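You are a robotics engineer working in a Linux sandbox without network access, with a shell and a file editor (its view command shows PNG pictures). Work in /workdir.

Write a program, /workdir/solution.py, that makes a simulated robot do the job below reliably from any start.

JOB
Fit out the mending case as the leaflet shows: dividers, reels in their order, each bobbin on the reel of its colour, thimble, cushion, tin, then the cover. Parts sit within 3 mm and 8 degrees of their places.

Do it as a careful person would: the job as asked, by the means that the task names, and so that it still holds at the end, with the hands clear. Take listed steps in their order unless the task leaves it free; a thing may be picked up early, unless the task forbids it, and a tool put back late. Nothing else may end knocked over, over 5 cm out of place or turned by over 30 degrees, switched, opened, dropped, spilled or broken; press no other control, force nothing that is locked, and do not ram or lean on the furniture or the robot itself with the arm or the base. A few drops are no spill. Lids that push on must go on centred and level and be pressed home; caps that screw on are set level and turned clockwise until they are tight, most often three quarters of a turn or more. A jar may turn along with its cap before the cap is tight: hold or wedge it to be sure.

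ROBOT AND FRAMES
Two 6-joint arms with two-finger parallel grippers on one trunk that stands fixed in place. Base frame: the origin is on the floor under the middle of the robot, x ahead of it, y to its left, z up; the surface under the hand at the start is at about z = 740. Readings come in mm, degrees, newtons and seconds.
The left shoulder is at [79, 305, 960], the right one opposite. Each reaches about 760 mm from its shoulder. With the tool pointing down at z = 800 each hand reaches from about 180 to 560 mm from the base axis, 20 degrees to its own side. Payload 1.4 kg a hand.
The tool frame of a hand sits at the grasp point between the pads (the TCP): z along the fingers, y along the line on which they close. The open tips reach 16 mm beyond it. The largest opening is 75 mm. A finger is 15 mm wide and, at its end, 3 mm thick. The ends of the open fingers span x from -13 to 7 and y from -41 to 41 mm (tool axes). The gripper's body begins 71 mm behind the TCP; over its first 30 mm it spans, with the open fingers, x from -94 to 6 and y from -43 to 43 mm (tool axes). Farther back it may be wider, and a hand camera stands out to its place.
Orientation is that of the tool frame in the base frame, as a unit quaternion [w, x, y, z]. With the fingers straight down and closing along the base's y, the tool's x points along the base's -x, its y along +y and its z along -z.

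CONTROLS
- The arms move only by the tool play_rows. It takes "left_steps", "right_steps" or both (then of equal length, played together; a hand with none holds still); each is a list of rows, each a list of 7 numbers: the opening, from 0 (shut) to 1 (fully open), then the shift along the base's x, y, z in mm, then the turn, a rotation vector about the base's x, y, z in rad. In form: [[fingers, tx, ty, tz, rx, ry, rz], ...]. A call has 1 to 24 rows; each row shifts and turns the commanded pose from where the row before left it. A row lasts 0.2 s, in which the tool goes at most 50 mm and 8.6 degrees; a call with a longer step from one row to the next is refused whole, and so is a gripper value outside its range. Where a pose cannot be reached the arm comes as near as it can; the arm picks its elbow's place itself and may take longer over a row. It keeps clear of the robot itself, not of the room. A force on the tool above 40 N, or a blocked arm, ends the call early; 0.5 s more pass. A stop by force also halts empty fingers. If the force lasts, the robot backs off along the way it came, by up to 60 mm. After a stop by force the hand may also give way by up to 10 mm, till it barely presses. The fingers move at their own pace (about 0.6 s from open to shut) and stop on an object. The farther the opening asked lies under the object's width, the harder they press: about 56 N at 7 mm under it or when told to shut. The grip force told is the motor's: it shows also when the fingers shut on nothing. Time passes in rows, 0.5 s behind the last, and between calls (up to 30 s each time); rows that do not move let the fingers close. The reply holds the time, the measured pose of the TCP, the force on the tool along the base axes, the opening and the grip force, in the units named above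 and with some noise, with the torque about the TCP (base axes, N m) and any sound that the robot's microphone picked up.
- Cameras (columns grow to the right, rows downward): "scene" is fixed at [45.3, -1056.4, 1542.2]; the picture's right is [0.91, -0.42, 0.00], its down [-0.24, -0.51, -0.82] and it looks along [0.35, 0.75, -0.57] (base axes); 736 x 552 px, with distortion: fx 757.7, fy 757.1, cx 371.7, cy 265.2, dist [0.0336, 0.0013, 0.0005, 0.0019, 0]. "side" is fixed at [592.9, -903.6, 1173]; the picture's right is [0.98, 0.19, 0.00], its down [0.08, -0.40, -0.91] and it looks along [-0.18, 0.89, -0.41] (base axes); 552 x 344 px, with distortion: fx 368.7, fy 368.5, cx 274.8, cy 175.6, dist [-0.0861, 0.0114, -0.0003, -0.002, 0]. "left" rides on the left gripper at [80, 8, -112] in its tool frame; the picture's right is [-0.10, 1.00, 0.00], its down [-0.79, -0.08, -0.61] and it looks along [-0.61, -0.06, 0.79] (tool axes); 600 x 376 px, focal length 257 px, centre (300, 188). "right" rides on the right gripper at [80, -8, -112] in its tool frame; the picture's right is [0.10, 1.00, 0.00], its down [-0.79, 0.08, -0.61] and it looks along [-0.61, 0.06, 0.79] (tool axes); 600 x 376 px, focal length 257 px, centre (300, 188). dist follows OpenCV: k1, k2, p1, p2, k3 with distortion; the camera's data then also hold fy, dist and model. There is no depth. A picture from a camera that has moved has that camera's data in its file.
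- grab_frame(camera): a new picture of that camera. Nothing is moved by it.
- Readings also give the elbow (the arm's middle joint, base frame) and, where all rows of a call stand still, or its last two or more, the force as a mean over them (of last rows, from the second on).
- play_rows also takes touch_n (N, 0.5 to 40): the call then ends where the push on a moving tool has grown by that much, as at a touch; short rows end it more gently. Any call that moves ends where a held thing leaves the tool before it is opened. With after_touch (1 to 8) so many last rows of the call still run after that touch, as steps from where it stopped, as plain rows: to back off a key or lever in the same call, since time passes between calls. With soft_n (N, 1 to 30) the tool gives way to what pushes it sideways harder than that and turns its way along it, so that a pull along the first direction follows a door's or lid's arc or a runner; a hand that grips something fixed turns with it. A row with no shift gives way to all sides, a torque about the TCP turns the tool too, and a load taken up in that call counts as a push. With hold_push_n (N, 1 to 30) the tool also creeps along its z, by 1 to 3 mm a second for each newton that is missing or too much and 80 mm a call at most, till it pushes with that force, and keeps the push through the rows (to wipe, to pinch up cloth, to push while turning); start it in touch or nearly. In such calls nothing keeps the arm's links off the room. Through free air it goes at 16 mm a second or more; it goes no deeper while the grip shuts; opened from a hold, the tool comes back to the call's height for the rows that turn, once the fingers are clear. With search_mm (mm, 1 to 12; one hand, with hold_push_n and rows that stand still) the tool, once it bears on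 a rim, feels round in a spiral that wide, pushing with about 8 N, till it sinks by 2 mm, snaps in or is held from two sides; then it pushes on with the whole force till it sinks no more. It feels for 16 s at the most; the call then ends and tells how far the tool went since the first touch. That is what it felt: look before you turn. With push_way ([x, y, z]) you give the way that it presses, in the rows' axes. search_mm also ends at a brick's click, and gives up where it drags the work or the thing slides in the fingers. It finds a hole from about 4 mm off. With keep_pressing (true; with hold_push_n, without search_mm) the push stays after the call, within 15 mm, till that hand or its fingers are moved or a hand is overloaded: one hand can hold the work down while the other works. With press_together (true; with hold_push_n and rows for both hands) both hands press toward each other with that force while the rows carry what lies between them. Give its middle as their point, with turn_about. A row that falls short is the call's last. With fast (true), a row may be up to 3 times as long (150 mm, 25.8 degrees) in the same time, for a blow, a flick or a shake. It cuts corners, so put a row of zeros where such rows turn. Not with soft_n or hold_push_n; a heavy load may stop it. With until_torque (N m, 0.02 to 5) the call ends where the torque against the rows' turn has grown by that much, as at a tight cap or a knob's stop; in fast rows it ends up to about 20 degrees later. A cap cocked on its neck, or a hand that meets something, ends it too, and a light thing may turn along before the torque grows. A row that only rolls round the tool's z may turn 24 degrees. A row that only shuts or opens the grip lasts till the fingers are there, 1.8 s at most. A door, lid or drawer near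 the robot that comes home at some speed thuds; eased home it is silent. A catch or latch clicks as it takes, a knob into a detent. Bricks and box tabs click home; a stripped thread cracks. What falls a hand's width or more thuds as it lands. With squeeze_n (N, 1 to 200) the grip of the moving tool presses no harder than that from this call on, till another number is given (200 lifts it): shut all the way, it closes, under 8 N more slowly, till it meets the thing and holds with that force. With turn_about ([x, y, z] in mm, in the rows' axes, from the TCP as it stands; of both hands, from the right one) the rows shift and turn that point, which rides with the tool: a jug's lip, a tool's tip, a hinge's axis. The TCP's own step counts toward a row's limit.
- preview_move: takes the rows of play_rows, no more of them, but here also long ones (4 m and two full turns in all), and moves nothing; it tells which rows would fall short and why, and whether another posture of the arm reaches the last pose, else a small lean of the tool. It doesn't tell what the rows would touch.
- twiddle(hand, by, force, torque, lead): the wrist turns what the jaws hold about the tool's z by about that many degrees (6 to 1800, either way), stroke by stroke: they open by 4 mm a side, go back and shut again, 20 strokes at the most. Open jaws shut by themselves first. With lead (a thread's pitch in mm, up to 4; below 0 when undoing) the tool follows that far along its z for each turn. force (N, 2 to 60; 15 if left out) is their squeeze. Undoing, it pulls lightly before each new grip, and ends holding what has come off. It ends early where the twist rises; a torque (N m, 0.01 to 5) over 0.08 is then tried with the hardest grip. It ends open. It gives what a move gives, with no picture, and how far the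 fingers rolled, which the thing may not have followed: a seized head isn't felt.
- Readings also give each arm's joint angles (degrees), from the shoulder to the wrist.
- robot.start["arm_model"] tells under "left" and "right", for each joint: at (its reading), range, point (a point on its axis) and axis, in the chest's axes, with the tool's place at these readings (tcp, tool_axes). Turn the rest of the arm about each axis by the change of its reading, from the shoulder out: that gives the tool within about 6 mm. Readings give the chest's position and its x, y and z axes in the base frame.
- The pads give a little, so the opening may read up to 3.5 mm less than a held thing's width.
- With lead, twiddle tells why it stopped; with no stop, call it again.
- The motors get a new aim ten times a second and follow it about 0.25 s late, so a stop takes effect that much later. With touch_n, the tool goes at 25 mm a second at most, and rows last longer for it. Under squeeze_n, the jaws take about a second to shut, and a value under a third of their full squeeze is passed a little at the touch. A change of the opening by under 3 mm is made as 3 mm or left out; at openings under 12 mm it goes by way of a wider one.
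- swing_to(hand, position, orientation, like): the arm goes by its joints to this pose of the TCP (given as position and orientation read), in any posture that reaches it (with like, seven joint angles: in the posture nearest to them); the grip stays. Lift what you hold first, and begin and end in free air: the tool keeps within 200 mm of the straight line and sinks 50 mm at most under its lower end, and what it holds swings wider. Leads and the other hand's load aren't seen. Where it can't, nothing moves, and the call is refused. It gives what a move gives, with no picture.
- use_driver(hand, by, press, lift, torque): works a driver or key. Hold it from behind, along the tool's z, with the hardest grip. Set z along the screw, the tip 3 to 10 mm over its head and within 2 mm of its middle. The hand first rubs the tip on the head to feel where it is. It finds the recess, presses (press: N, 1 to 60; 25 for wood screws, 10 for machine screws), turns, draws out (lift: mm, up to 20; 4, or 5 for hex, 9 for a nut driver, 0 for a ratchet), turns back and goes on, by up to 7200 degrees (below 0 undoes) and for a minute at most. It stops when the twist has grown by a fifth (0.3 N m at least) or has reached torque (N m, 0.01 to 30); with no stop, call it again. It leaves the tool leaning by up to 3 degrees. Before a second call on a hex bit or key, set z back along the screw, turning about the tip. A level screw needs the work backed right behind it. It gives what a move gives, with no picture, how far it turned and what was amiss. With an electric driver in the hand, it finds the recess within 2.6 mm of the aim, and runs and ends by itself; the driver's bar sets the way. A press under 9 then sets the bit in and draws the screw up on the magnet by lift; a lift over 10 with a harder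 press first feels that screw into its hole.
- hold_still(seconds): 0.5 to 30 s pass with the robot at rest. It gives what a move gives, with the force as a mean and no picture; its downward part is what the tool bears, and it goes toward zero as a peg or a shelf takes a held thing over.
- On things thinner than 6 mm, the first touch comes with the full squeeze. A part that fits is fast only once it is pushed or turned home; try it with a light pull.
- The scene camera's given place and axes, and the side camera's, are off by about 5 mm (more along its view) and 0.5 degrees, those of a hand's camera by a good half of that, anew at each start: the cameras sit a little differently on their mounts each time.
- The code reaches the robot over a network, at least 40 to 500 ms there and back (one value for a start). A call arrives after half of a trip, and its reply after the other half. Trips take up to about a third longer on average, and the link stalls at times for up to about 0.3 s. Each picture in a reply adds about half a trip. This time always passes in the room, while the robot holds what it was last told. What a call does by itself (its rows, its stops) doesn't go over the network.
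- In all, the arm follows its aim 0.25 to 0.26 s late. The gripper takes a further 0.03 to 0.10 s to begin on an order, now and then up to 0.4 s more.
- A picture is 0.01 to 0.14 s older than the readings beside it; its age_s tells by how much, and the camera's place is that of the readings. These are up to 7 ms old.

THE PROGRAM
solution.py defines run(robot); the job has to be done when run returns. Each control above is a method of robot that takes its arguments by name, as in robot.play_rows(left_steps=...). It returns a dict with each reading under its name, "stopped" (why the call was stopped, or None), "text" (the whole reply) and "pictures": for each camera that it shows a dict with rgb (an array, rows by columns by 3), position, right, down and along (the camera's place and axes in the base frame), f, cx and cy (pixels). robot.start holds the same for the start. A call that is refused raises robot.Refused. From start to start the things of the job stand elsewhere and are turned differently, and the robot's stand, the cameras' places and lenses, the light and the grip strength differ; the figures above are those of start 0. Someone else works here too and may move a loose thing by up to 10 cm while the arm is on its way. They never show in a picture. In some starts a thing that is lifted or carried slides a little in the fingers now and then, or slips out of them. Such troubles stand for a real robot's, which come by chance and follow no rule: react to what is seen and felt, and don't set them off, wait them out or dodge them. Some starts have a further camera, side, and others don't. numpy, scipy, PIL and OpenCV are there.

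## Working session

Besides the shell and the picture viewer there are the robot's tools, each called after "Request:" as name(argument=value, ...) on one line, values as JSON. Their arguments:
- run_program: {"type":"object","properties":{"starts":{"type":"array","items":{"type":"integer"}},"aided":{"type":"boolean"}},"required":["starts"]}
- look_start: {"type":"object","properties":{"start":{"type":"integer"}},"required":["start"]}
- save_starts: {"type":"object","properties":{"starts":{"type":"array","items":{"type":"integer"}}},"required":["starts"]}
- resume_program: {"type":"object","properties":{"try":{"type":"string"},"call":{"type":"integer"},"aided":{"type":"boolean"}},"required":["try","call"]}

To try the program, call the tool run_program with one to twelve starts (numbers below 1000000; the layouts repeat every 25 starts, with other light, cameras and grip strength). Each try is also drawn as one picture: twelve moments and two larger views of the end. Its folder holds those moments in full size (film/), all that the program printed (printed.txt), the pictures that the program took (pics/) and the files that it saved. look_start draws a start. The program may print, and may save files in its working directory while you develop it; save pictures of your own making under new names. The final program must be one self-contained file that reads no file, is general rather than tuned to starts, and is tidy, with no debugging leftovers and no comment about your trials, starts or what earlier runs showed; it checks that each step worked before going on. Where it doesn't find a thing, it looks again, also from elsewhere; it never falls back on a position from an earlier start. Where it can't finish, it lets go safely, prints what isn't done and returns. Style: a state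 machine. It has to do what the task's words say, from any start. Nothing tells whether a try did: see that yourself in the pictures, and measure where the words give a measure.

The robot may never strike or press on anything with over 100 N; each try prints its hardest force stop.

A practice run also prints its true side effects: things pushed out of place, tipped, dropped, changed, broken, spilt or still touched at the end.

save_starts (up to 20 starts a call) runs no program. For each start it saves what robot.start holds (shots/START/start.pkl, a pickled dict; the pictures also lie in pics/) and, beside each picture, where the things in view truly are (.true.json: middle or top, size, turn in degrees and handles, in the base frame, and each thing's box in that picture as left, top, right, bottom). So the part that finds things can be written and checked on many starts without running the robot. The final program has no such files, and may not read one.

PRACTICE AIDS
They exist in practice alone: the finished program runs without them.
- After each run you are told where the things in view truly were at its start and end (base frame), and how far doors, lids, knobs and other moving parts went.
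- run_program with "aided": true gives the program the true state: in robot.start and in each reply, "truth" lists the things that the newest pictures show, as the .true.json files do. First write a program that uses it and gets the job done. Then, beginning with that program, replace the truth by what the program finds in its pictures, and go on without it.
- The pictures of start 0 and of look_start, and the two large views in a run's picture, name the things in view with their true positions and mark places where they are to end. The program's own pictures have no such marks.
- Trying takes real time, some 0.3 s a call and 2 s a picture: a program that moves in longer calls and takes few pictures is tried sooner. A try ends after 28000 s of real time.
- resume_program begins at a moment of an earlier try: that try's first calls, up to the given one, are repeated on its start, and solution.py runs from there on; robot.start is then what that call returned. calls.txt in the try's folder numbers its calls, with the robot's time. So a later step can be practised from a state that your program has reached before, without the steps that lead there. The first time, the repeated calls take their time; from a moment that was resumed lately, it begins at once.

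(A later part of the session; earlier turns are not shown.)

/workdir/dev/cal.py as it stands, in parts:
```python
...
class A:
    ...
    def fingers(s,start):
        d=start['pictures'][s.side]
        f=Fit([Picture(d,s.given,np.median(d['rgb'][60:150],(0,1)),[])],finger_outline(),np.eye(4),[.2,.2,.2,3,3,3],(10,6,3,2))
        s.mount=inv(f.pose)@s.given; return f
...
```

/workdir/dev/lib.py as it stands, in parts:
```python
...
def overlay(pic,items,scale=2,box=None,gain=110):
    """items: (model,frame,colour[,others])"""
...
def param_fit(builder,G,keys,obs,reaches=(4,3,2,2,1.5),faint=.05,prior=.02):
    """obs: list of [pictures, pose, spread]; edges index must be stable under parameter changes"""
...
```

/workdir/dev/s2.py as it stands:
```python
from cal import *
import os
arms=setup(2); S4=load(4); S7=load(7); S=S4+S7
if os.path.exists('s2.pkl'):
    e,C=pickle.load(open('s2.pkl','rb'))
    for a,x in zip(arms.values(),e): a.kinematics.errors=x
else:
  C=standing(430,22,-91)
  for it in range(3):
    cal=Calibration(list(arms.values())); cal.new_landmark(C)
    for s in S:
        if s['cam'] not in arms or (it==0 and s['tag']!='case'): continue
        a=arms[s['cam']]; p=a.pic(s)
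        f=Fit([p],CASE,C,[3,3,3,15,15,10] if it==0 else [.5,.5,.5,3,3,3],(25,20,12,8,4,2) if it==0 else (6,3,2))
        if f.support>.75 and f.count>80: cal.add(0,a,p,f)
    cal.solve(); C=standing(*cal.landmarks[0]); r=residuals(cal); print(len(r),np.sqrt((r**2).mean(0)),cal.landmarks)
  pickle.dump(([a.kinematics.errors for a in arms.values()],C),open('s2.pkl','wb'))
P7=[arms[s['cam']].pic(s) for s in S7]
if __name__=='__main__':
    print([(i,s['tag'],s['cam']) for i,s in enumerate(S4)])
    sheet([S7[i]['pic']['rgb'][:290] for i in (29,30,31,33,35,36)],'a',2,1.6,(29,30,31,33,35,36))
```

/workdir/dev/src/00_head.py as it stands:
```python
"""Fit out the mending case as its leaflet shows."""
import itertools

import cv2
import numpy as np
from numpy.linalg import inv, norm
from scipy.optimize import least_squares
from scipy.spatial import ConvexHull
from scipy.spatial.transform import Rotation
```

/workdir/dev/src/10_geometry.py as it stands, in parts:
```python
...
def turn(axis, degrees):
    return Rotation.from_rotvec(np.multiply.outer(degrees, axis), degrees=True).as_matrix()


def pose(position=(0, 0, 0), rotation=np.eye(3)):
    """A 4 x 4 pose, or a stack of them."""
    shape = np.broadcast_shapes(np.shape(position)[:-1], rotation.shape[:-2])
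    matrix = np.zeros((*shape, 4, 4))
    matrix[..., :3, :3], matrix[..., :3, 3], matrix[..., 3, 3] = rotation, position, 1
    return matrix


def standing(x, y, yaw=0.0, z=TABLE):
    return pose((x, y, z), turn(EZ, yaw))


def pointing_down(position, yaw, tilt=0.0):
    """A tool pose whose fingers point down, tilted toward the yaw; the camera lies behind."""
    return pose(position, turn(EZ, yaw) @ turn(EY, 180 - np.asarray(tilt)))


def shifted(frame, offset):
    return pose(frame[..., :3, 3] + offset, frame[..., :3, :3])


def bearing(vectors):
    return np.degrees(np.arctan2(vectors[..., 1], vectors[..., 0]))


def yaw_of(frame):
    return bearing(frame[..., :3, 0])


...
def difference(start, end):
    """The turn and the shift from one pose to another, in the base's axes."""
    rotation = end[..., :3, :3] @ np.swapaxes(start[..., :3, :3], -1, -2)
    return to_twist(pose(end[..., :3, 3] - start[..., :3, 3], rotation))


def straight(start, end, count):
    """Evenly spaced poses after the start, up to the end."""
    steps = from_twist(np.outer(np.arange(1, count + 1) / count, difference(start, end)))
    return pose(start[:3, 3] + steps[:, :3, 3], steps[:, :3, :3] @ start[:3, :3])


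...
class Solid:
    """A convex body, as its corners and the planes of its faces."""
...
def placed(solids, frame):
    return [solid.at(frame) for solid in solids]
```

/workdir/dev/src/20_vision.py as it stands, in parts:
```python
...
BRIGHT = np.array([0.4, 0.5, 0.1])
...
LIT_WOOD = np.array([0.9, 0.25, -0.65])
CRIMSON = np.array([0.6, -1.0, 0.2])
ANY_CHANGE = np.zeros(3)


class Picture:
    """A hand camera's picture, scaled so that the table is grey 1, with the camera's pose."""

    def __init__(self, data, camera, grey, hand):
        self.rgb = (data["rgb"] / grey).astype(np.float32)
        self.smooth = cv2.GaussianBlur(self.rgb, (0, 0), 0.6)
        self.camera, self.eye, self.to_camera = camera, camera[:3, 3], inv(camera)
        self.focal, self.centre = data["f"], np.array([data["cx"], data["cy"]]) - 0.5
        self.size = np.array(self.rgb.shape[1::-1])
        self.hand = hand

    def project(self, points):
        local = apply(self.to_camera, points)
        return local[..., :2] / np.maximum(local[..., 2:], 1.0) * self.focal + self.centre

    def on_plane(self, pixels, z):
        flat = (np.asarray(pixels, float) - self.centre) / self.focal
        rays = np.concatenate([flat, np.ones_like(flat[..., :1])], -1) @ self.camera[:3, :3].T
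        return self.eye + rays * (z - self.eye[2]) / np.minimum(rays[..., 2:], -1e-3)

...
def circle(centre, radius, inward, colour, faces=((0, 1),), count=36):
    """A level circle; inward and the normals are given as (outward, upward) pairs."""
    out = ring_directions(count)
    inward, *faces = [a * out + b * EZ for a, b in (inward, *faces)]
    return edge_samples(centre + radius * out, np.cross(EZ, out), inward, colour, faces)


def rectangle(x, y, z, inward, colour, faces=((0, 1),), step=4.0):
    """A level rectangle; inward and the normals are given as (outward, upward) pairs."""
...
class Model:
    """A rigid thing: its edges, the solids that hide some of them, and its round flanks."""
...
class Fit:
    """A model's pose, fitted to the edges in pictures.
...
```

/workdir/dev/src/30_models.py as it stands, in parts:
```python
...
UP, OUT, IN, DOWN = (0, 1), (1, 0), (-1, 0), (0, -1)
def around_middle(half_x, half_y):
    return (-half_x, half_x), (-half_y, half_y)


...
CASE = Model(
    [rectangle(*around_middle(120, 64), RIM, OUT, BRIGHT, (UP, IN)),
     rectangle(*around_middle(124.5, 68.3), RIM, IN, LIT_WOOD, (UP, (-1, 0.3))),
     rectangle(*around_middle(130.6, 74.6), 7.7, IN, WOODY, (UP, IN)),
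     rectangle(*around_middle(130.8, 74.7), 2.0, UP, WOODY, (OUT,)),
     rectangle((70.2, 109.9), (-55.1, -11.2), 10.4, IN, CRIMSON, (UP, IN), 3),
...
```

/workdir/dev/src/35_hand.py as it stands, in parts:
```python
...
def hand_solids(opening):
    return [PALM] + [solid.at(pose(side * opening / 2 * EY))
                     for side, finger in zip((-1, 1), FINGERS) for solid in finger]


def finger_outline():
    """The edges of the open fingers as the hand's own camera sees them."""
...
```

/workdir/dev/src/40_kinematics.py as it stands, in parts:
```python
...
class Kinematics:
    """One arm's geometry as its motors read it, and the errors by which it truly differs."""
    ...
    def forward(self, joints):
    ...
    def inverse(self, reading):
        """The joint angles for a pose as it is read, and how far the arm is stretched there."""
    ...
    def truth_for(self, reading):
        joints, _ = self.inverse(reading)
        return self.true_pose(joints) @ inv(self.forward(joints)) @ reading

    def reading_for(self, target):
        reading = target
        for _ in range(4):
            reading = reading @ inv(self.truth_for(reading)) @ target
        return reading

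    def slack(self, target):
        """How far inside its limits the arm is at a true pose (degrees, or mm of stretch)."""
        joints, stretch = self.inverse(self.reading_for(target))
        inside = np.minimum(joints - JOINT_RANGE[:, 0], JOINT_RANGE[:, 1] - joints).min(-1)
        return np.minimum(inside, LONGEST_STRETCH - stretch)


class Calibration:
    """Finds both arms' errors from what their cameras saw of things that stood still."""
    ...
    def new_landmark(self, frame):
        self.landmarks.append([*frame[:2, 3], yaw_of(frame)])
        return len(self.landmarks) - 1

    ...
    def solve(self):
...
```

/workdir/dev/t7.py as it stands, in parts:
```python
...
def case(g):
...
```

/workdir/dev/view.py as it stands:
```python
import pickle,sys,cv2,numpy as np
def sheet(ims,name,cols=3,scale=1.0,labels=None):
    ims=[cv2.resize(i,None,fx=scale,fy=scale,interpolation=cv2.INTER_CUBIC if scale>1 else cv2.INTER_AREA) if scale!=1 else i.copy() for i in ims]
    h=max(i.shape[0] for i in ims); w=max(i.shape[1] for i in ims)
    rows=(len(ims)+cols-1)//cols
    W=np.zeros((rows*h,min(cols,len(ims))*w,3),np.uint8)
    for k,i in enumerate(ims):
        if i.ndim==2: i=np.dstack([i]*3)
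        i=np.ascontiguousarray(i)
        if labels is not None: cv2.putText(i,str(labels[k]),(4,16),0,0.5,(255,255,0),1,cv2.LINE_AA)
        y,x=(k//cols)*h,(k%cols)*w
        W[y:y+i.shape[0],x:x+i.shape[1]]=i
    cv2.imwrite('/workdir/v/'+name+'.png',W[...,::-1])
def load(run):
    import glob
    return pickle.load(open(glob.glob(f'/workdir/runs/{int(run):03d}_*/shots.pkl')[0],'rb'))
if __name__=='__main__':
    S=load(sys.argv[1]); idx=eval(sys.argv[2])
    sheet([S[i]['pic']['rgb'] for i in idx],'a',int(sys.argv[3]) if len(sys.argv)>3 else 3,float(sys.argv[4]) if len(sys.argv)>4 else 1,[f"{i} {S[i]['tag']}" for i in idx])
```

View /workdir/v/a.png

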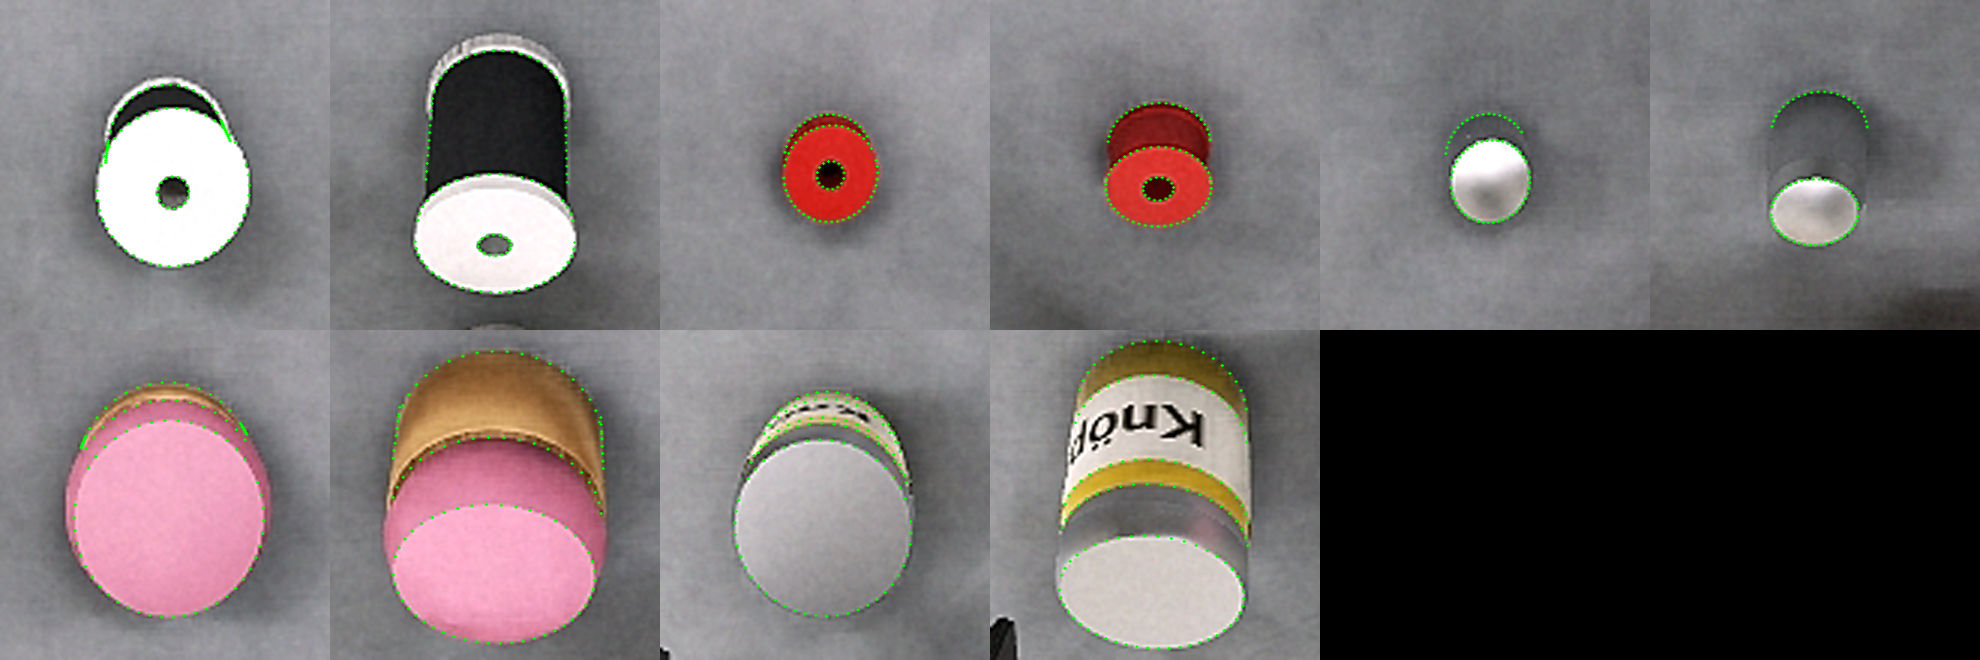

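View /workdir/v/b.png

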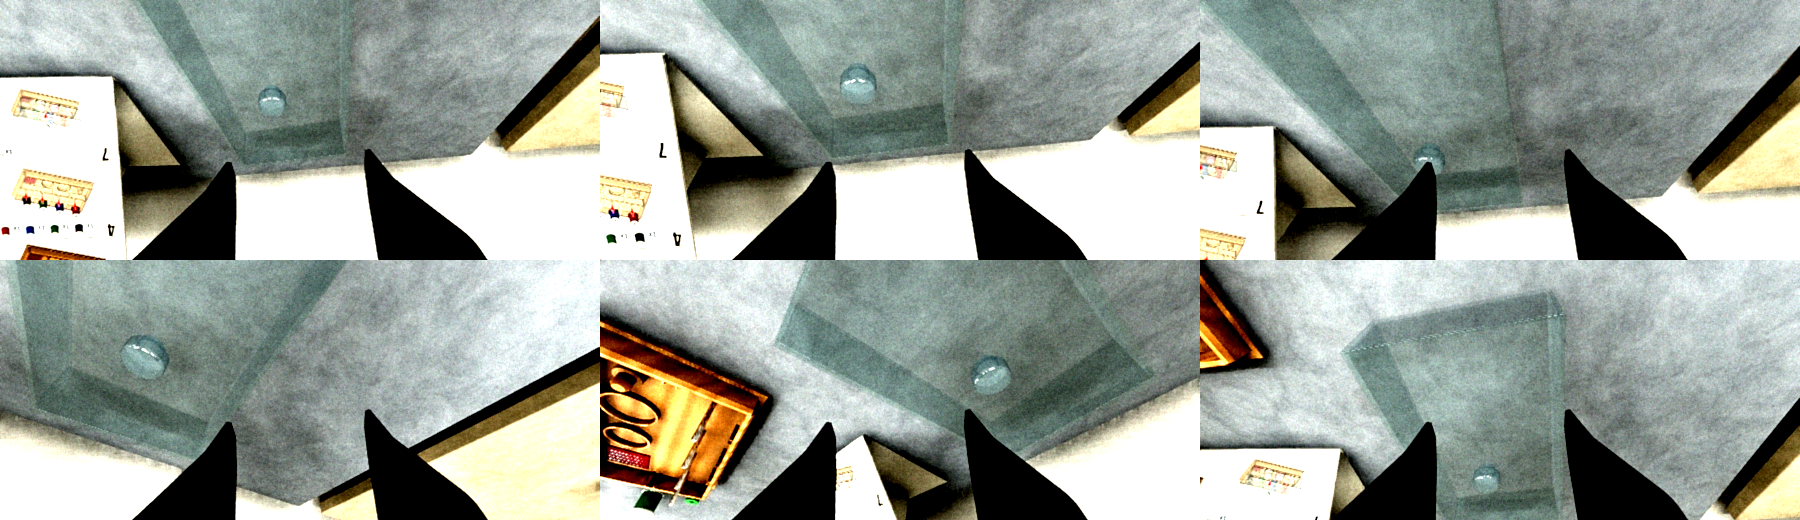

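```bash
cd /workdir/dev; cat > t10.py <<'E'
from s2 import *
def tint(p,s=1.5):
    x=np.log(np.maximum(cv2.GaussianBlur(p.rgb,(0,0),s),.02)); return x[...,1]-x[...,0]
idx=(22,25,26,27,21,30,33,35,36)
for i in (22,26):
    x=np.log(cv2.GaussianBlur(P7[i].rgb,(0,0),3))
    print([x[v,u] for u,v in ({22:[(420,60),(290,40),(180,40),(300,130),(272,103)],26:[(100,30),(380,50),(240,90),(500,110),(390,117)]}[i])])
sheet([np.clip((tint(P7[i])[:270]+.03)*1200,0,255).astype(np.uint8) for i in idx],'a',3,1,idx)
E
python3 t10.py
```

```text
[array([0.01, 0.01, 0.04], dtype=float32), array([0.02, 0.05, 0.06], dtype=float32), array([-0.11, -0.04, -0.03], dtype=float32), array([-0.24, -0.18, -0.2 ], dtype=float32), array([0.05, 0.12, 0.14], dtype=float32)]
[array([0.23, 0.23, 0.26], dtype=float32), array([0.  , 0.03, 0.03], dtype=float32), array([-0.13, -0.07, -0.06], dtype=float32), array([-0.26, -0.22, -0.23], dtype=float32), array([0.02, 0.09, 0.11], dtype=float32)]
```

View /workdir/v/a.png

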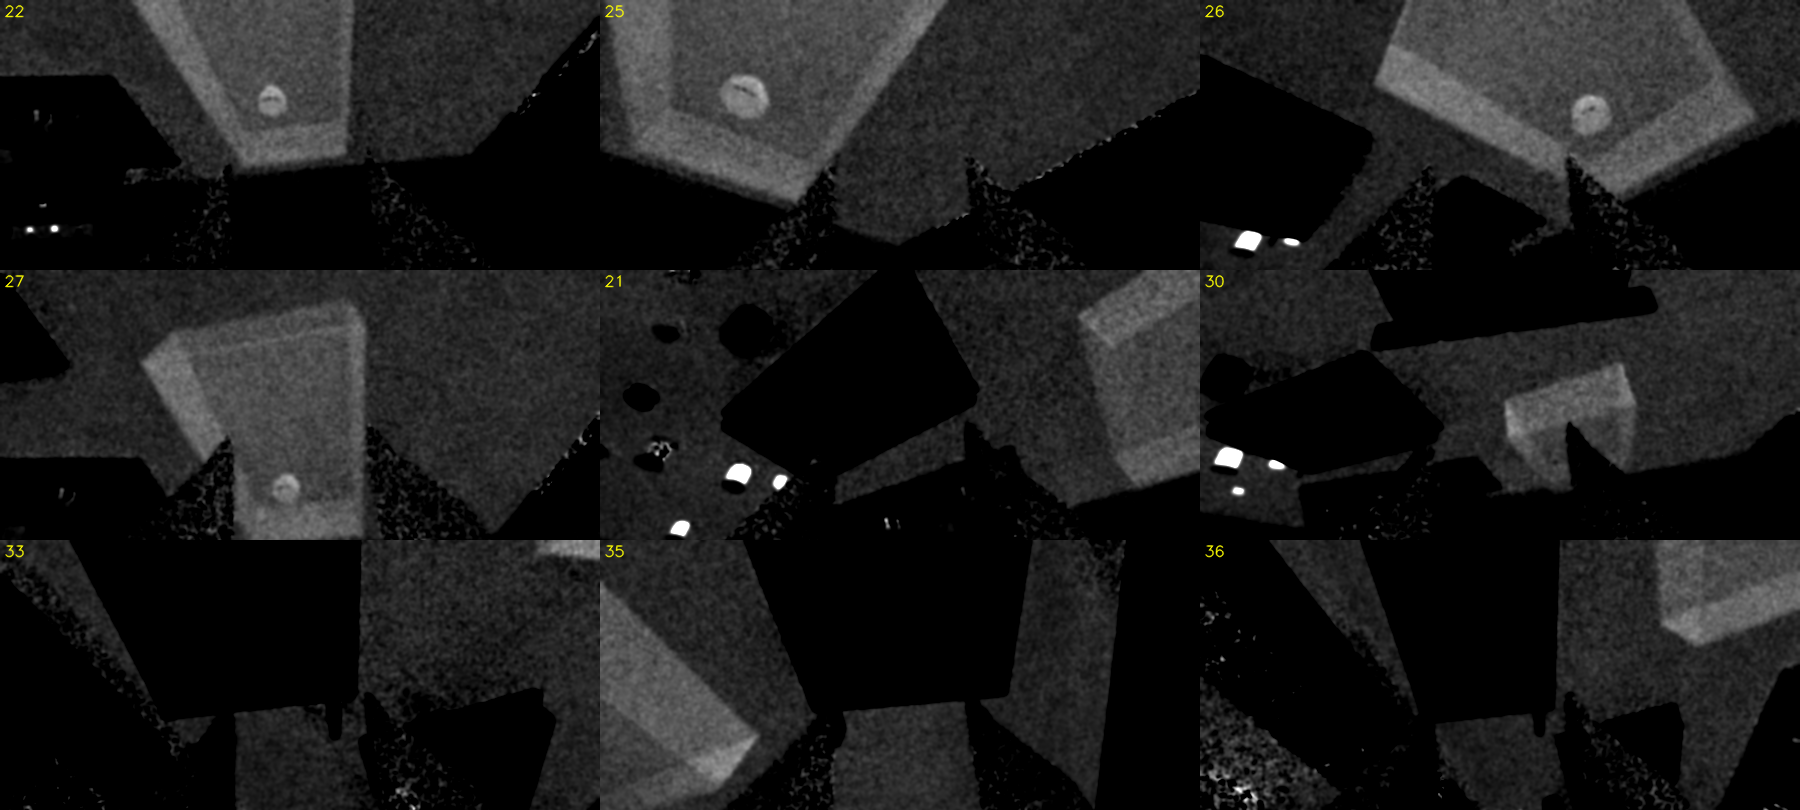

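```bash
cd /workdir/dev; python3 - <<'E'
p='src/20_vision.py'; s=open(p).read()
s=s.replace('''    def project(self, points):''','''    def tinted(self):
        """The same picture with its green tint for brightness, which shows clear plastic."""
        red, green, _ = cv2.split(np.maximum(cv2.GaussianBlur(self.rgb, (0, 0), 1.3), 0.05))
        other = copy.copy(self)
        other.smooth = cv2.merge([15 * np.clip(np.log(green / red), -0.02, 0.15)] * 3)
        return other

    def project(self, points):''')
open(p,'w').write(s)
p='src/00_head.py'; s=open(p).read().replace('import itertools','import copy\nimport itertools'); open(p,'w').write(s)
E
cat > t10.py <<'E'
from s2 import *
G=dict(x=129.5,y=73.5,h=64,ix=127,iy=71,kr=10,kh=78,kb=10,bx=129.5,by=73.5)
def cover(g):
    return Model([rectangle(*around_middle(g['x'],g['y']),g['h'],IN,BRIGHT,(UP,IN)),rectangle(*around_middle(g['bx'],g['by']),0,UP,BRIGHT,(OUT,)),rectangle(*around_middle(g['ix'],g['iy']),0,UP,BRIGHT,(IN,)),
      circle((0,0,g['kh']),g['kr'],IN,BRIGHT,(UP,IN)),circle((0,0,g['h']),g['kb'],UP,BRIGHT,(OUT,))])
idx=(22,23,25,26,27,21,30,35,36); P=[P7[i].tinted() for i in idx]
k=[P7[i].on_plane(u,740+72) for i,u in((22,(272,101)),(26,(390,115)),(25,(145,97)))]; print(k)
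c=np.mean(k,0)
fs=[Fit(P,cover(G),standing(*c[:2],y),[.01,.01,10,5,5,.01],(25,15,10,6),faint=.06) for y in range(-40,41,20)]
f=max(fs,key=lambda f:f.count); print(f.pose[:3,3],yaw_of(f.pose),f.support)
obs=[[[p],f.pose,np.array([.1,.1,.1,.5,.5,.5])] for p in P]
G=param_fit(cover,G,list(G),obs,(10,6,4,3,3),faint=.06)
for o in obs: print(difference(f.pose,o[1]),Fit(o[0],cover(G),o[1],o[2],(3,),faint=.06).support)
for p in P: p.rgb=p.smooth+.3
sheet([overlay(o[0][0],[(cover(G),o[1],(255,0,0))],1,(0,0,600,260)) for o in obs],'a',3)
E
python3 t10.py
```

```text
[array([628.7 , 322.18, 812.  ]), array([629.66, 322.32, 812.  ]), array([629.85, 324.58, 812.  ])]
[627.7  324.01 740.  ] 0.3809457806469872 0.30253807106598984
median 0.405 {'x': 129.37, 'y': 74.63, 'h': 61.56, 'ix': 127.94, 'iy': 72.66, 'kr': 12.86, 'kh': 80.27, 'kb': 7.62, 'bx': 131.21, 'by': 72.64}
[ 0.13 -0.13  0.09 -0.46 -1.3  -0.31] 0.6225165562913907
[ 0.13 -0.07  0.11 -1.6  -1.39  0.78] 0.5492424242424242
[ 0.17 -0.29  0.94 -1.2   1.54  1.2 ] 0.5426356589147286
[ 0.26 -0.33  0.46 -0.38 -0.15  0.63] 0.5675675675675675
[ 0.08 -0.13  0.17  0.55  0.99  0.98] 0.575091575091575
[ 0.05  0.02  0.47  1.83  0.02 -0.84] 0.5042016806722689
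[-0.21  0.81  0.06  3.14  0.25 -3.02] 0.5392491467576792
[-0.02  0.01  0.47  0.28  1.35  0.56] 0.5
[-0.04 -0.    0.    0.45 -0.3   3.87] 0.46875
```

View /workdir/v/a.png

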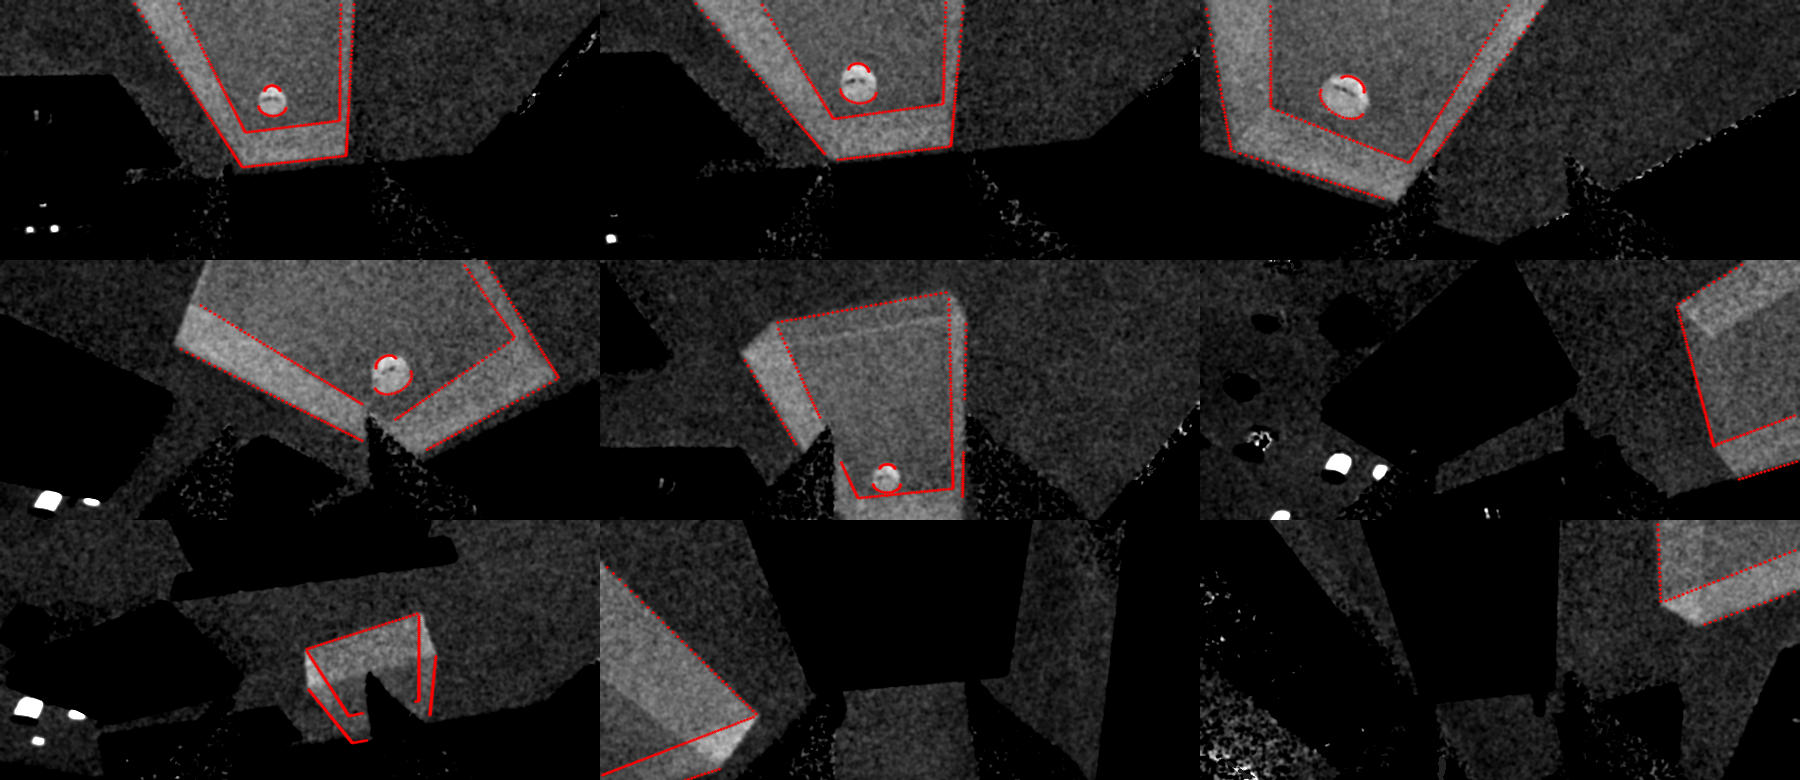

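```bash
cd /workdir; df -h . | tail -1; ls runs/007_start2 runs/007_start2/pics | head -30; head -8 runs/007_start2/calls.txt | cut -c1-250; du -sh runs/*; free -m
```

```text
/dev/vda        252G  1.9G   80G   3% /
runs/007_start2:
calls.txt
film
film.png
log.txt
pics
printed.txt
shots.pkl
solution.py

runs/007_start2/pics:
000_left.json
000_left.png
000_right.json
000_right.png
000_scene.json
000_scene.png
000_side.json
000_side.png
005_right.json
005_right.png
008_right.json
008_right.png
011_right.json
011_right.png
015_right.json
015_right.png
018_right.json
018_right.png
022_right.json
1 2.6 s play_rows
2 4.0 s play_rows
3 5.1 s hold_still
4 5.1 s grab_frame
5 6.8 s play_rows
6 7.8 s hold_still
7 7.9 s grab_frame
8 8.7 s play_rows
6.0M	runs/003_start0
37M	runs/004_start2
21M	runs/005_start2
76M	runs/006_start21
78M	runs/006_start24
75M	runs/006_start9
45M	runs/007_start2
               total        used        free      shared  buff/cache   available
Mem:            3984         341        3403          13         458        3642
Swap:              0           0           0
```

```bash
cd /workdir/dev; python3 - <<'E'
p='src/20_vision.py'; s=open(p).read()
s=s.replace('''CRIMSON = np.array([0.6, -1.0, 0.2])
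''','''CRIMSON = np.array([0.6, -1.0, 0.2])
YELLOW = np.array([0.5, 0.4, -0.9])
PINK = np.array([0.9, -1.1, 0.3])
''')
s=s.replace('''    def __init__(self, data, camera, grey, hand):''','''    def __init__(self, data, camera, grey, hand, joints=None):''').replace("        self.hand = hand\n","        self.hand, self.joints = hand, joints\n")
open(p,'w').write(s)
E
cat >> src/30_models.py <<'E'

# A divider: x along its length, z up from its lower edge. The rack's origin is under the long one.
DIVIDER_HEIGHT, RACK_PLATE, RACK_PITCH = 24.0, 6.0, 40.0


def divider(half_length, notches):
    ends = np.sort([-half_length, half_length, *np.add.outer(notches, (-3.7, 3.7)).ravel()])
    edges = [rectangle(span, (-2.25, 2.25), DIVIDER_HEIGHT, IN, BRIGHT, (UP,), 3)
             for span in ends.reshape(-1, 2)]
    return Model(edges, [Solid.box(*around_middle(half_length - 0.5, 1.5), (0, 23))])


LONG_DIVIDER, SHORT_DIVIDER = divider(119.7, (-60, 0, 60)), divider(63.7, ())
RACK = Model([rectangle((-100.3, 100.3), (-140.2, 20.2), 5.0, IN, ANY_CHANGE, (UP, IN))])


def far_rim(radius, z, colour):
    return circle((0, 0, z), radius, IN, colour, (UP, IN), 48)


def near_rim(radius, z, colour):
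    return circle((0, 0, z), radius, IN, colour, (UP, OUT), 48)


def band(radius, z, colour):
    return circle((0, 0, z), radius, UP, colour, (OUT,), 48)


def bore(z):
    return circle((0, 0, z), 3.0, OUT, BRIGHT, (UP,), 16)


REEL = Model([far_rim(14.45, 38, BRIGHT), bore(38), band(14.3, 35, BRIGHT), band(13.4, 3.3, -BRIGHT)],
             flanks=[((13.4, 4), (13.4, 26), ANY_CHANGE)])
BOBBIN = Model([far_rim(10.4, 12, ANY_CHANGE), near_rim(10.4, 12, BRIGHT), bore(12),
                band(10.4, 0.2, ANY_CHANGE)])
THIMBLE = Model([far_rim(7.7, 23, BRIGHT), near_rim(7.7, 23, BRIGHT)])
CUSHION = Model([far_rim(17.5, 41, PINK), near_rim(17.5, 41, BRIGHT)])
TIN = Model([far_rim(16.2, 46, ANY_CHANGE), near_rim(16.2, 46, ANY_CHANGE), band(17, 35.5, -YELLOW),
             band(17, 30.2, YELLOW), band(17, 10.2, -YELLOW), band(17, 1.0, YELLOW)])

COVER_HEIGHT, KNOB_TOP = 62.0, 80.0
COVER = Model([rectangle(*around_middle(130, 74.3), COVER_HEIGHT, IN, BRIGHT, (UP, IN)),
               rectangle(*around_middle(130, 74), 0, UP, BRIGHT, (OUT,)),
               rectangle(*around_middle(128, 72.3), 0, UP, BRIGHT, (IN,)),
               far_rim(12.5, KNOB_TOP, BRIGHT)])
E
cat > src/50_arm.py <<'E'
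# ---------------------------------------------------------------- the arms

ROWS_PER_CALL, ROW_SHIFT, ROW_TURN = 24, 46.0, 8.0


class Link:
    """The robot, with its newest readings."""

    def __init__(self, robot):
        self.robot, self.readings = robot, robot.start

    def call(self, control, **arguments):
        self.readings = getattr(self.robot, control)(**arguments)
        return self.readings


class Arm:
    """An arm with its gripper and camera. Poses are true ones unless they are called readings."""

    def __init__(self, link, side):
        self.link, self.side = link, side
        self.sign = 1 if side == "left" else -1
        self.kinematics = Kinematics(self.sign)
        self.opening = FULL_OPENING
        self.grey = np.full(3, 105.0)
        view = link.readings["pictures"][side]
        axes = Rotation.from_matrix(np.transpose([view["right"], view["down"], view["along"]]))
        self.mount = inv(self.reading) @ pose(view["position"], axes.as_matrix())

    def sensed(self, name):
        return np.array(self.link.readings[f"{self.side}_{name}"], float)

    @property
    def reading(self):
        w, x, y, z = self.sensed("orientation")
        return pose(self.sensed("position"), Rotation.from_quat([x, y, z, w]).as_matrix())

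    @property
    def tool(self):
        return self.kinematics.truth_for(self.reading)

    @property
    def width(self):
        return float(self.sensed("width"))

    def find_fingers(self, view):
        """Set the camera's place on the hand by where it sees the open fingers."""
        picture = Picture(view, self.mount, np.median(view["rgb"][60:150], (0, 1)), [])
        fit = Fit([picture], finger_outline(), np.eye(4), (0.2, 0.2, 0.2, 3, 3, 3), (10, 6, 3, 2))
        if fit.support > 0.6:
            self.mount = inv(fit.pose) @ self.mount
        return fit.support > 0.6

    def look(self):
        self.link.call("hold_still", seconds=0.5)
        view = self.link.robot.grab_frame(camera=self.side)["pictures"][self.side]
        tool, (joints, _) = self.tool, self.kinematics.inverse(self.reading)
        hand = placed(hand_solids(self.width), tool)
        return Picture(view, tool @ self.mount, self.grey, hand, joints)

    def play(self, steps, **options):
        """Play steps (turn in degrees, shift); False if something stopped the arm."""
        rows = [[self.opening / FULL_OPENING, *step[3:].tolist(), *np.radians(step[:3]).tolist()]
                for step in np.atleast_2d(steps)]
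        for first in range(0, len(rows), ROWS_PER_CALL):
            options[f"{self.side}_steps"] = rows[first:first + ROWS_PER_CALL]
            if self.link.call("play_rows", **options)["stopped"]:
                return False
        return True

    def follow(self, readings, **options):
        readings = np.concatenate([[self.reading], readings])
        return self.play(difference(readings[:-1], readings[1:]), **options)

    def glide(self, target, step=ROW_SHIFT, **options):
        """Go straight to the target, in steps no longer than that."""
        way = difference(self.tool, target)
        count = int(max(norm(way[3:]) / step, norm(way[:3]) / ROW_TURN * 1.1)) + 1
        path = straight(self.tool, target, count)
        return self.follow(self.kinematics.reading_for(path), **options)

    def arc(self, start, end):
        """The readings on the way from one pose to another with every joint turning evenly."""
        ends = self.kinematics.reading_for(np.array([start, end]))
        (first, last), _ = self.kinematics.inverse(ends)
        for count in itertools.count(1):
            path = self.kinematics.forward(np.linspace(first, last, count + 1))
            steps = difference(path[:-1], path[1:])
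            if (norm(steps[:, 3:], axis=1).max() < ROW_SHIFT
                    and norm(steps[:, :3], axis=1).max() < ROW_TURN):
                return path[1:]

    def swing(self, target):
        return self.follow(self.arc(self.tool, target))

    def settle(self, target, shift=0.4, twist=0.25, tries=5):
        """Make up for the joints' friction until the tool is that near the target."""
        for _ in range(tries):
            off = difference(self.tool, target)
            if norm(off[3:]) < shift and norm(off[:3]) < twist:
                return True
            self.glide(target, 10)
        return False

    def set_jaws(self, opening, **options):
        self.opening = float(np.clip(opening, 0, FULL_OPENING))
        self.play(np.zeros(6), **options)
E
cat > rec.py <<'E'
"""dev recorder / replayer"""
import pickle,os,glob,time,cv2,numpy as np
class Recorder:
    def __init__(s,robot,first=0):
        s._r=robot; s.start=robot.start; s.Refused=robot.Refused; s.n=first; s._f=open('calls.pkl','wb'); s._put('start',{},robot.start); s.truth=robot.start.get('truth')
    def _put(s,name,kw,r):
        r=dict(r)
        if r.get('pictures'): r['pictures']={c:{**p,'rgb':cv2.imencode('.png',np.asarray(p['rgb']),[cv2.IMWRITE_PNG_COMPRESSION,1])[1]} for c,p in r['pictures'].items()}
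        pickle.dump((s.n,name,kw,r),s._f); s._f.flush()
    def __getattr__(s,name):
        if name.startswith('_'): raise AttributeError(name)
        def f(**kw):
            s.n+=1
            try: r=getattr(s._r,name)(**kw)
            except s.Refused as e: s._put(name,kw,{'refused':str(e)}); raise
            s._put(name,kw,r)
            if r.get('truth'): s.truth=r['truth']
            return r
        return f
def rundir(run): return glob.glob(f'/workdir/runs/{int(run):03d}_*')[0] if str(run).isdigit() else '/workdir/runs/'+run
def calls(run):
    out=[]
    with open(rundir(run)+'/calls.pkl','rb') as f:
        while True:
            try: out.append(pickle.load(f))
            except (EOFError,pickle.UnpicklingError): return out
def decode(r):
    r=dict(r)
    if r.get('pictures'): r['pictures']={c:{**p,'rgb':cv2.imdecode(p['rgb'],1)} for c,p in r['pictures'].items()}
    return r
class End(BaseException): pass
class Replay:
    class Refused(Exception): pass
    def __init__(s,run,stop=10**9,after=None):
        s.c=calls(run); s.i=0 if after is None else after-s.c[0][0]; s.start=decode(s.c[s.i][3]); s.n=s.c[s.i][0]; s.stop=stop; s.truth=s.start.get('truth')
    def __getattr__(s,name):
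        if name.startswith('_'): raise AttributeError(name)
        def f(**kw):
            s.i+=1
            if s.i>=len(s.c) or s.c[s.i][0]>s.stop: raise End('end')
            s.n,nm,k,r=s.c[s.i]
            if nm!=name: raise End(f'diverged at {s.n}: wanted {name}, logged {nm}')
            if 'refused' in r: raise s.Refused(r['refused'])
            if r.get('truth'): s.truth=r['truth']
            return decode(r)
        return f
E
cat > exp1.py <<'E'
from lib import *
from rec import Recorder
class X:
    def __init__(s,robot,first=0):
        s.robot=Recorder(robot,first); s.link=Link(s.robot); s.f=open('log.txt','w')
    def log(s,*a): print(s.robot.n,*a,file=s.f,flush=True)
    def begin(s):
        s.L,s.R=Arm(s.link,'left'),Arm(s.link,'right')
        for a in(s.L,s.R): s.log(a.find_fingers(s.robot.start['pictures'][a.side]))
        s.T=s.robot.start['truth']; c=[t for t in s.T if t['name']=='mending case'][0]; s.case=standing(*c['centre'][:2],c['yaw']); s.c0=s.case
        s.cal=Calibration([s.L,s.R]); s.cal.new_landmark(s.case)
        s.park(s.L)
        for a in(s.R,s.L):
            az=bearing(s.case[:3,3]-a.kinematics.shoulder)
            for k,(yaw,back,z,tilt) in enumerate([(az,30,900,5),(az+60,0,880,0),(az-60,0,880,0),(az-30,90,900,20),(az+30,60,860,20),(az,0,850,10)]):
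                P=pointing_down(s.case[:3,3]*(1,1,0)+z*EZ-back*turn(EZ,yaw)@EX,yaw,tilt)
                while a.kinematics.slack(P)<0: P=shifted(P,-10*turn(EZ,az)@EX)
                a.swing(P); p=a.look()
                f=Fit([p],CASE,s.case,[3,3,3,15,15,10],(25,20,12,8,4,2)); s.log(a.side,f.support,f.count,difference(s.case,f.pose))
                if f.support>.75: s.cal.add(0,a,p,f); s.cal.solve(); s.case=standing(*s.cal.landmarks[0])
            s.park(a)
    def park(s,a):
        if a.tool[2,3]<850: a.glide(shifted(a.tool,(870-a.tool[2,3])*EZ))
        a.swing(pointing_down((240,440*a.sign,950),30*a.sign))
    def truth(s,name,k=0):
        t=[t for t in s.T if t['name']==name][k]
        return s.case@inv(s.c0)@standing(*t['centre'][:2],t['yaw'],t['foot_top_z'][0])
    def save(s,name):
        d={k:v for k,v in s.__dict__.items() if k not in('robot','f')}; r=s.link.robot; s.link.robot=None; d['n']=s.robot.n
        pickle.dump(d,open(name+'.ck','wb')); s.link.robot=r; s.log('CHECKPOINT',name)
    def restore(s,path):
        d=pickle.load(open(path,'rb')); s.robot.n=d.pop('n'); s.__dict__.update(d); s.link.robot=s.robot
    def st(s,a,tag,ref=None):
        s.log(tag,(a.tool[:3,3] if ref is None else difference(ref,a.tool)),'F',a.sensed('ft_force'),'w',a.width,s.link.readings['stopped'] or '')
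def run(robot):
    x=X(robot); x.begin(); x.save('cal')
    a=x.R
    for P in (pointing_down((380,-330,790),0),pointing_down((560,-260,790),5,20)):
        a.swing(shifted(P,80*EZ)); a.set_jaws(20); a.glide(P); x.st(a,'arrive',P)
        for k in range(2): x.link.call('hold_still',seconds=.5); x.st(a,'still',P)
        for k in range(4): a.glide(P); x.st(a,'settle',P)
        for d in ([.5,0,0],[.5,0,0],[-.5,0,0],[-.5,0,0],[0,.5,0],[0,.5,0],[0,-.5,0],[0,-.5,0]): a.play(np.r_[0,0,0,d]); x.st(a,f'step {d}',P)
        for k in range(3): a.play([np.r_[0,0,0,0,0,-2.5]]*2); x.st(a,'down5',P)
        a.play([np.r_[0,0,0,0,0,-2]]*14,touch_n=3); x.st(a,'touch3'); x.log(x.link.readings['text'][:400])
        a.play([np.r_[0,0,0,0,0,-1]]*8,touch_n=5); x.st(a,'touch5')
        for k in range(4): a.play(np.r_[0,0,0,0,0,-1.5]); x.st(a,'press')
        for k in range(8): a.play(np.r_[0,0,0,0,0,1.5]); x.st(a,'unpress')
        a.glide(shifted(P,80*EZ))
    a.set_jaws(75); x.park(a)
E
cat > ../solution.py <<'E'
import sys
sys.path.insert(0,'/workdir/dev')
from exp1 import run
E
python3 -c "
import exp1,pickle
from lib import *
d=pickle.load(open('../shots/2/start.pkl','rb'))
class R: start=d
a=Arm(Link(R),'left'); print(a.find_fingers(d['pictures']['left']),a.mount); print(len(a.arc(a.tool,pointing_down((240,440,950),30))),a.kinematics.slack(a.tool))"
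```

```text
True [[  -0.1    -0.79   -0.61   78.87]
 [   1.     -0.08   -0.06    8.33]
 [  -0.     -0.61    0.79 -109.38]
 [   0.      0.      0.      1.  ]]
11 1.0069023589276043
```

Request:
run_program(starts=[2], aided=true)

```text
start 2: the program ran to its end; ended at 120 s after 111 calls; force stops 0; side effects: none; picture: runs/008_start2/film.png
truly, at the start (base frame, mm): mending case middle [430.0, 22.0, 771.0], turned -91.0 degrees; long divider middle [371.0, 305.0, 758.0], turned -105.0 degrees; short divider middle [255.0, 335.0, 758.0], turned -105.0 degrees; short divider middle [293.0, 325.0, 758.0], turned -105.0 degrees; short divider middle [332.0, 315.0, 758.0], turned -105.0 degrees; red cotton reel middle [318.0, 16.0, 759.0], turned 164.0 degrees; red bobbin middle [286.0, -158.0, 746.0], turned -21.0 degrees; blue cotton reel middle [444.0, -452.0, 759.0], turned -163.0 degrees; blue bobbin middle [530.0, -385.0, 746.0], turned 9.0 degrees; green cotton reel middle [423.0, -195.0, 759.0], turned -142.0 degrees; green bobbin middle [479.0, -173.0, 746.0], turned -44.0 degrees; black cotton reel middle [332.0, -229.0, 759.0], turned -133.0 degrees; black bobbin middle [259.0, 7.0, 746.0], turned -114.0 degrees; thimble middle [275.0, -45.0, 751.0], turned 156.0 degrees; pin cushion middle [268.0, -319.0, 760.0], turned 124.0 degrees; button tin middle [264.0, -471.0, 763.0], turned 172.0 degrees
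truly, at the end (base frame, mm): mending case middle [517.0, 30.0, 771.0], turned -90.0 degrees; long divider middle [371.0, 305.0, 758.0], turned -105.0 degrees; short divider middle [255.0, 335.0, 758.0], turned -105.0 degrees; short divider middle [293.0, 325.0, 758.0], turned -105.0 degrees; short divider middle [332.0, 315.0, 758.0], turned -105.0 degrees; red cotton reel middle [318.0, 16.0, 759.0], turned 164.0 degrees; red bobbin middle [286.0, -158.0, 746.0], turned -21.0 degrees; blue cotton reel middle [444.0, -452.0, 759.0], turned -163.0 degrees; blue bobbin middle [530.0, -385.0, 746.0], turned 9.0 degrees; green cotton reel middle [423.0, -195.0, 759.0], turned -142.0 degrees; green bobbin middle [479.0, -173.0, 746.0], turned -44.0 degrees; black cotton reel middle [332.0, -229.0, 759.0], turned -133.0 degrees; black bobbin middle [259.0, 7.0, 746.0], turned -114.0 degrees; thimble middle [275.0, -45.0, 751.0], turned 156.0 degrees; pin cushion middle [268.0, -319.0, 760.0], turned 124.0 degrees; button tin middle [264.0, -471.0, 763.0], turned 172.0 degrees
```

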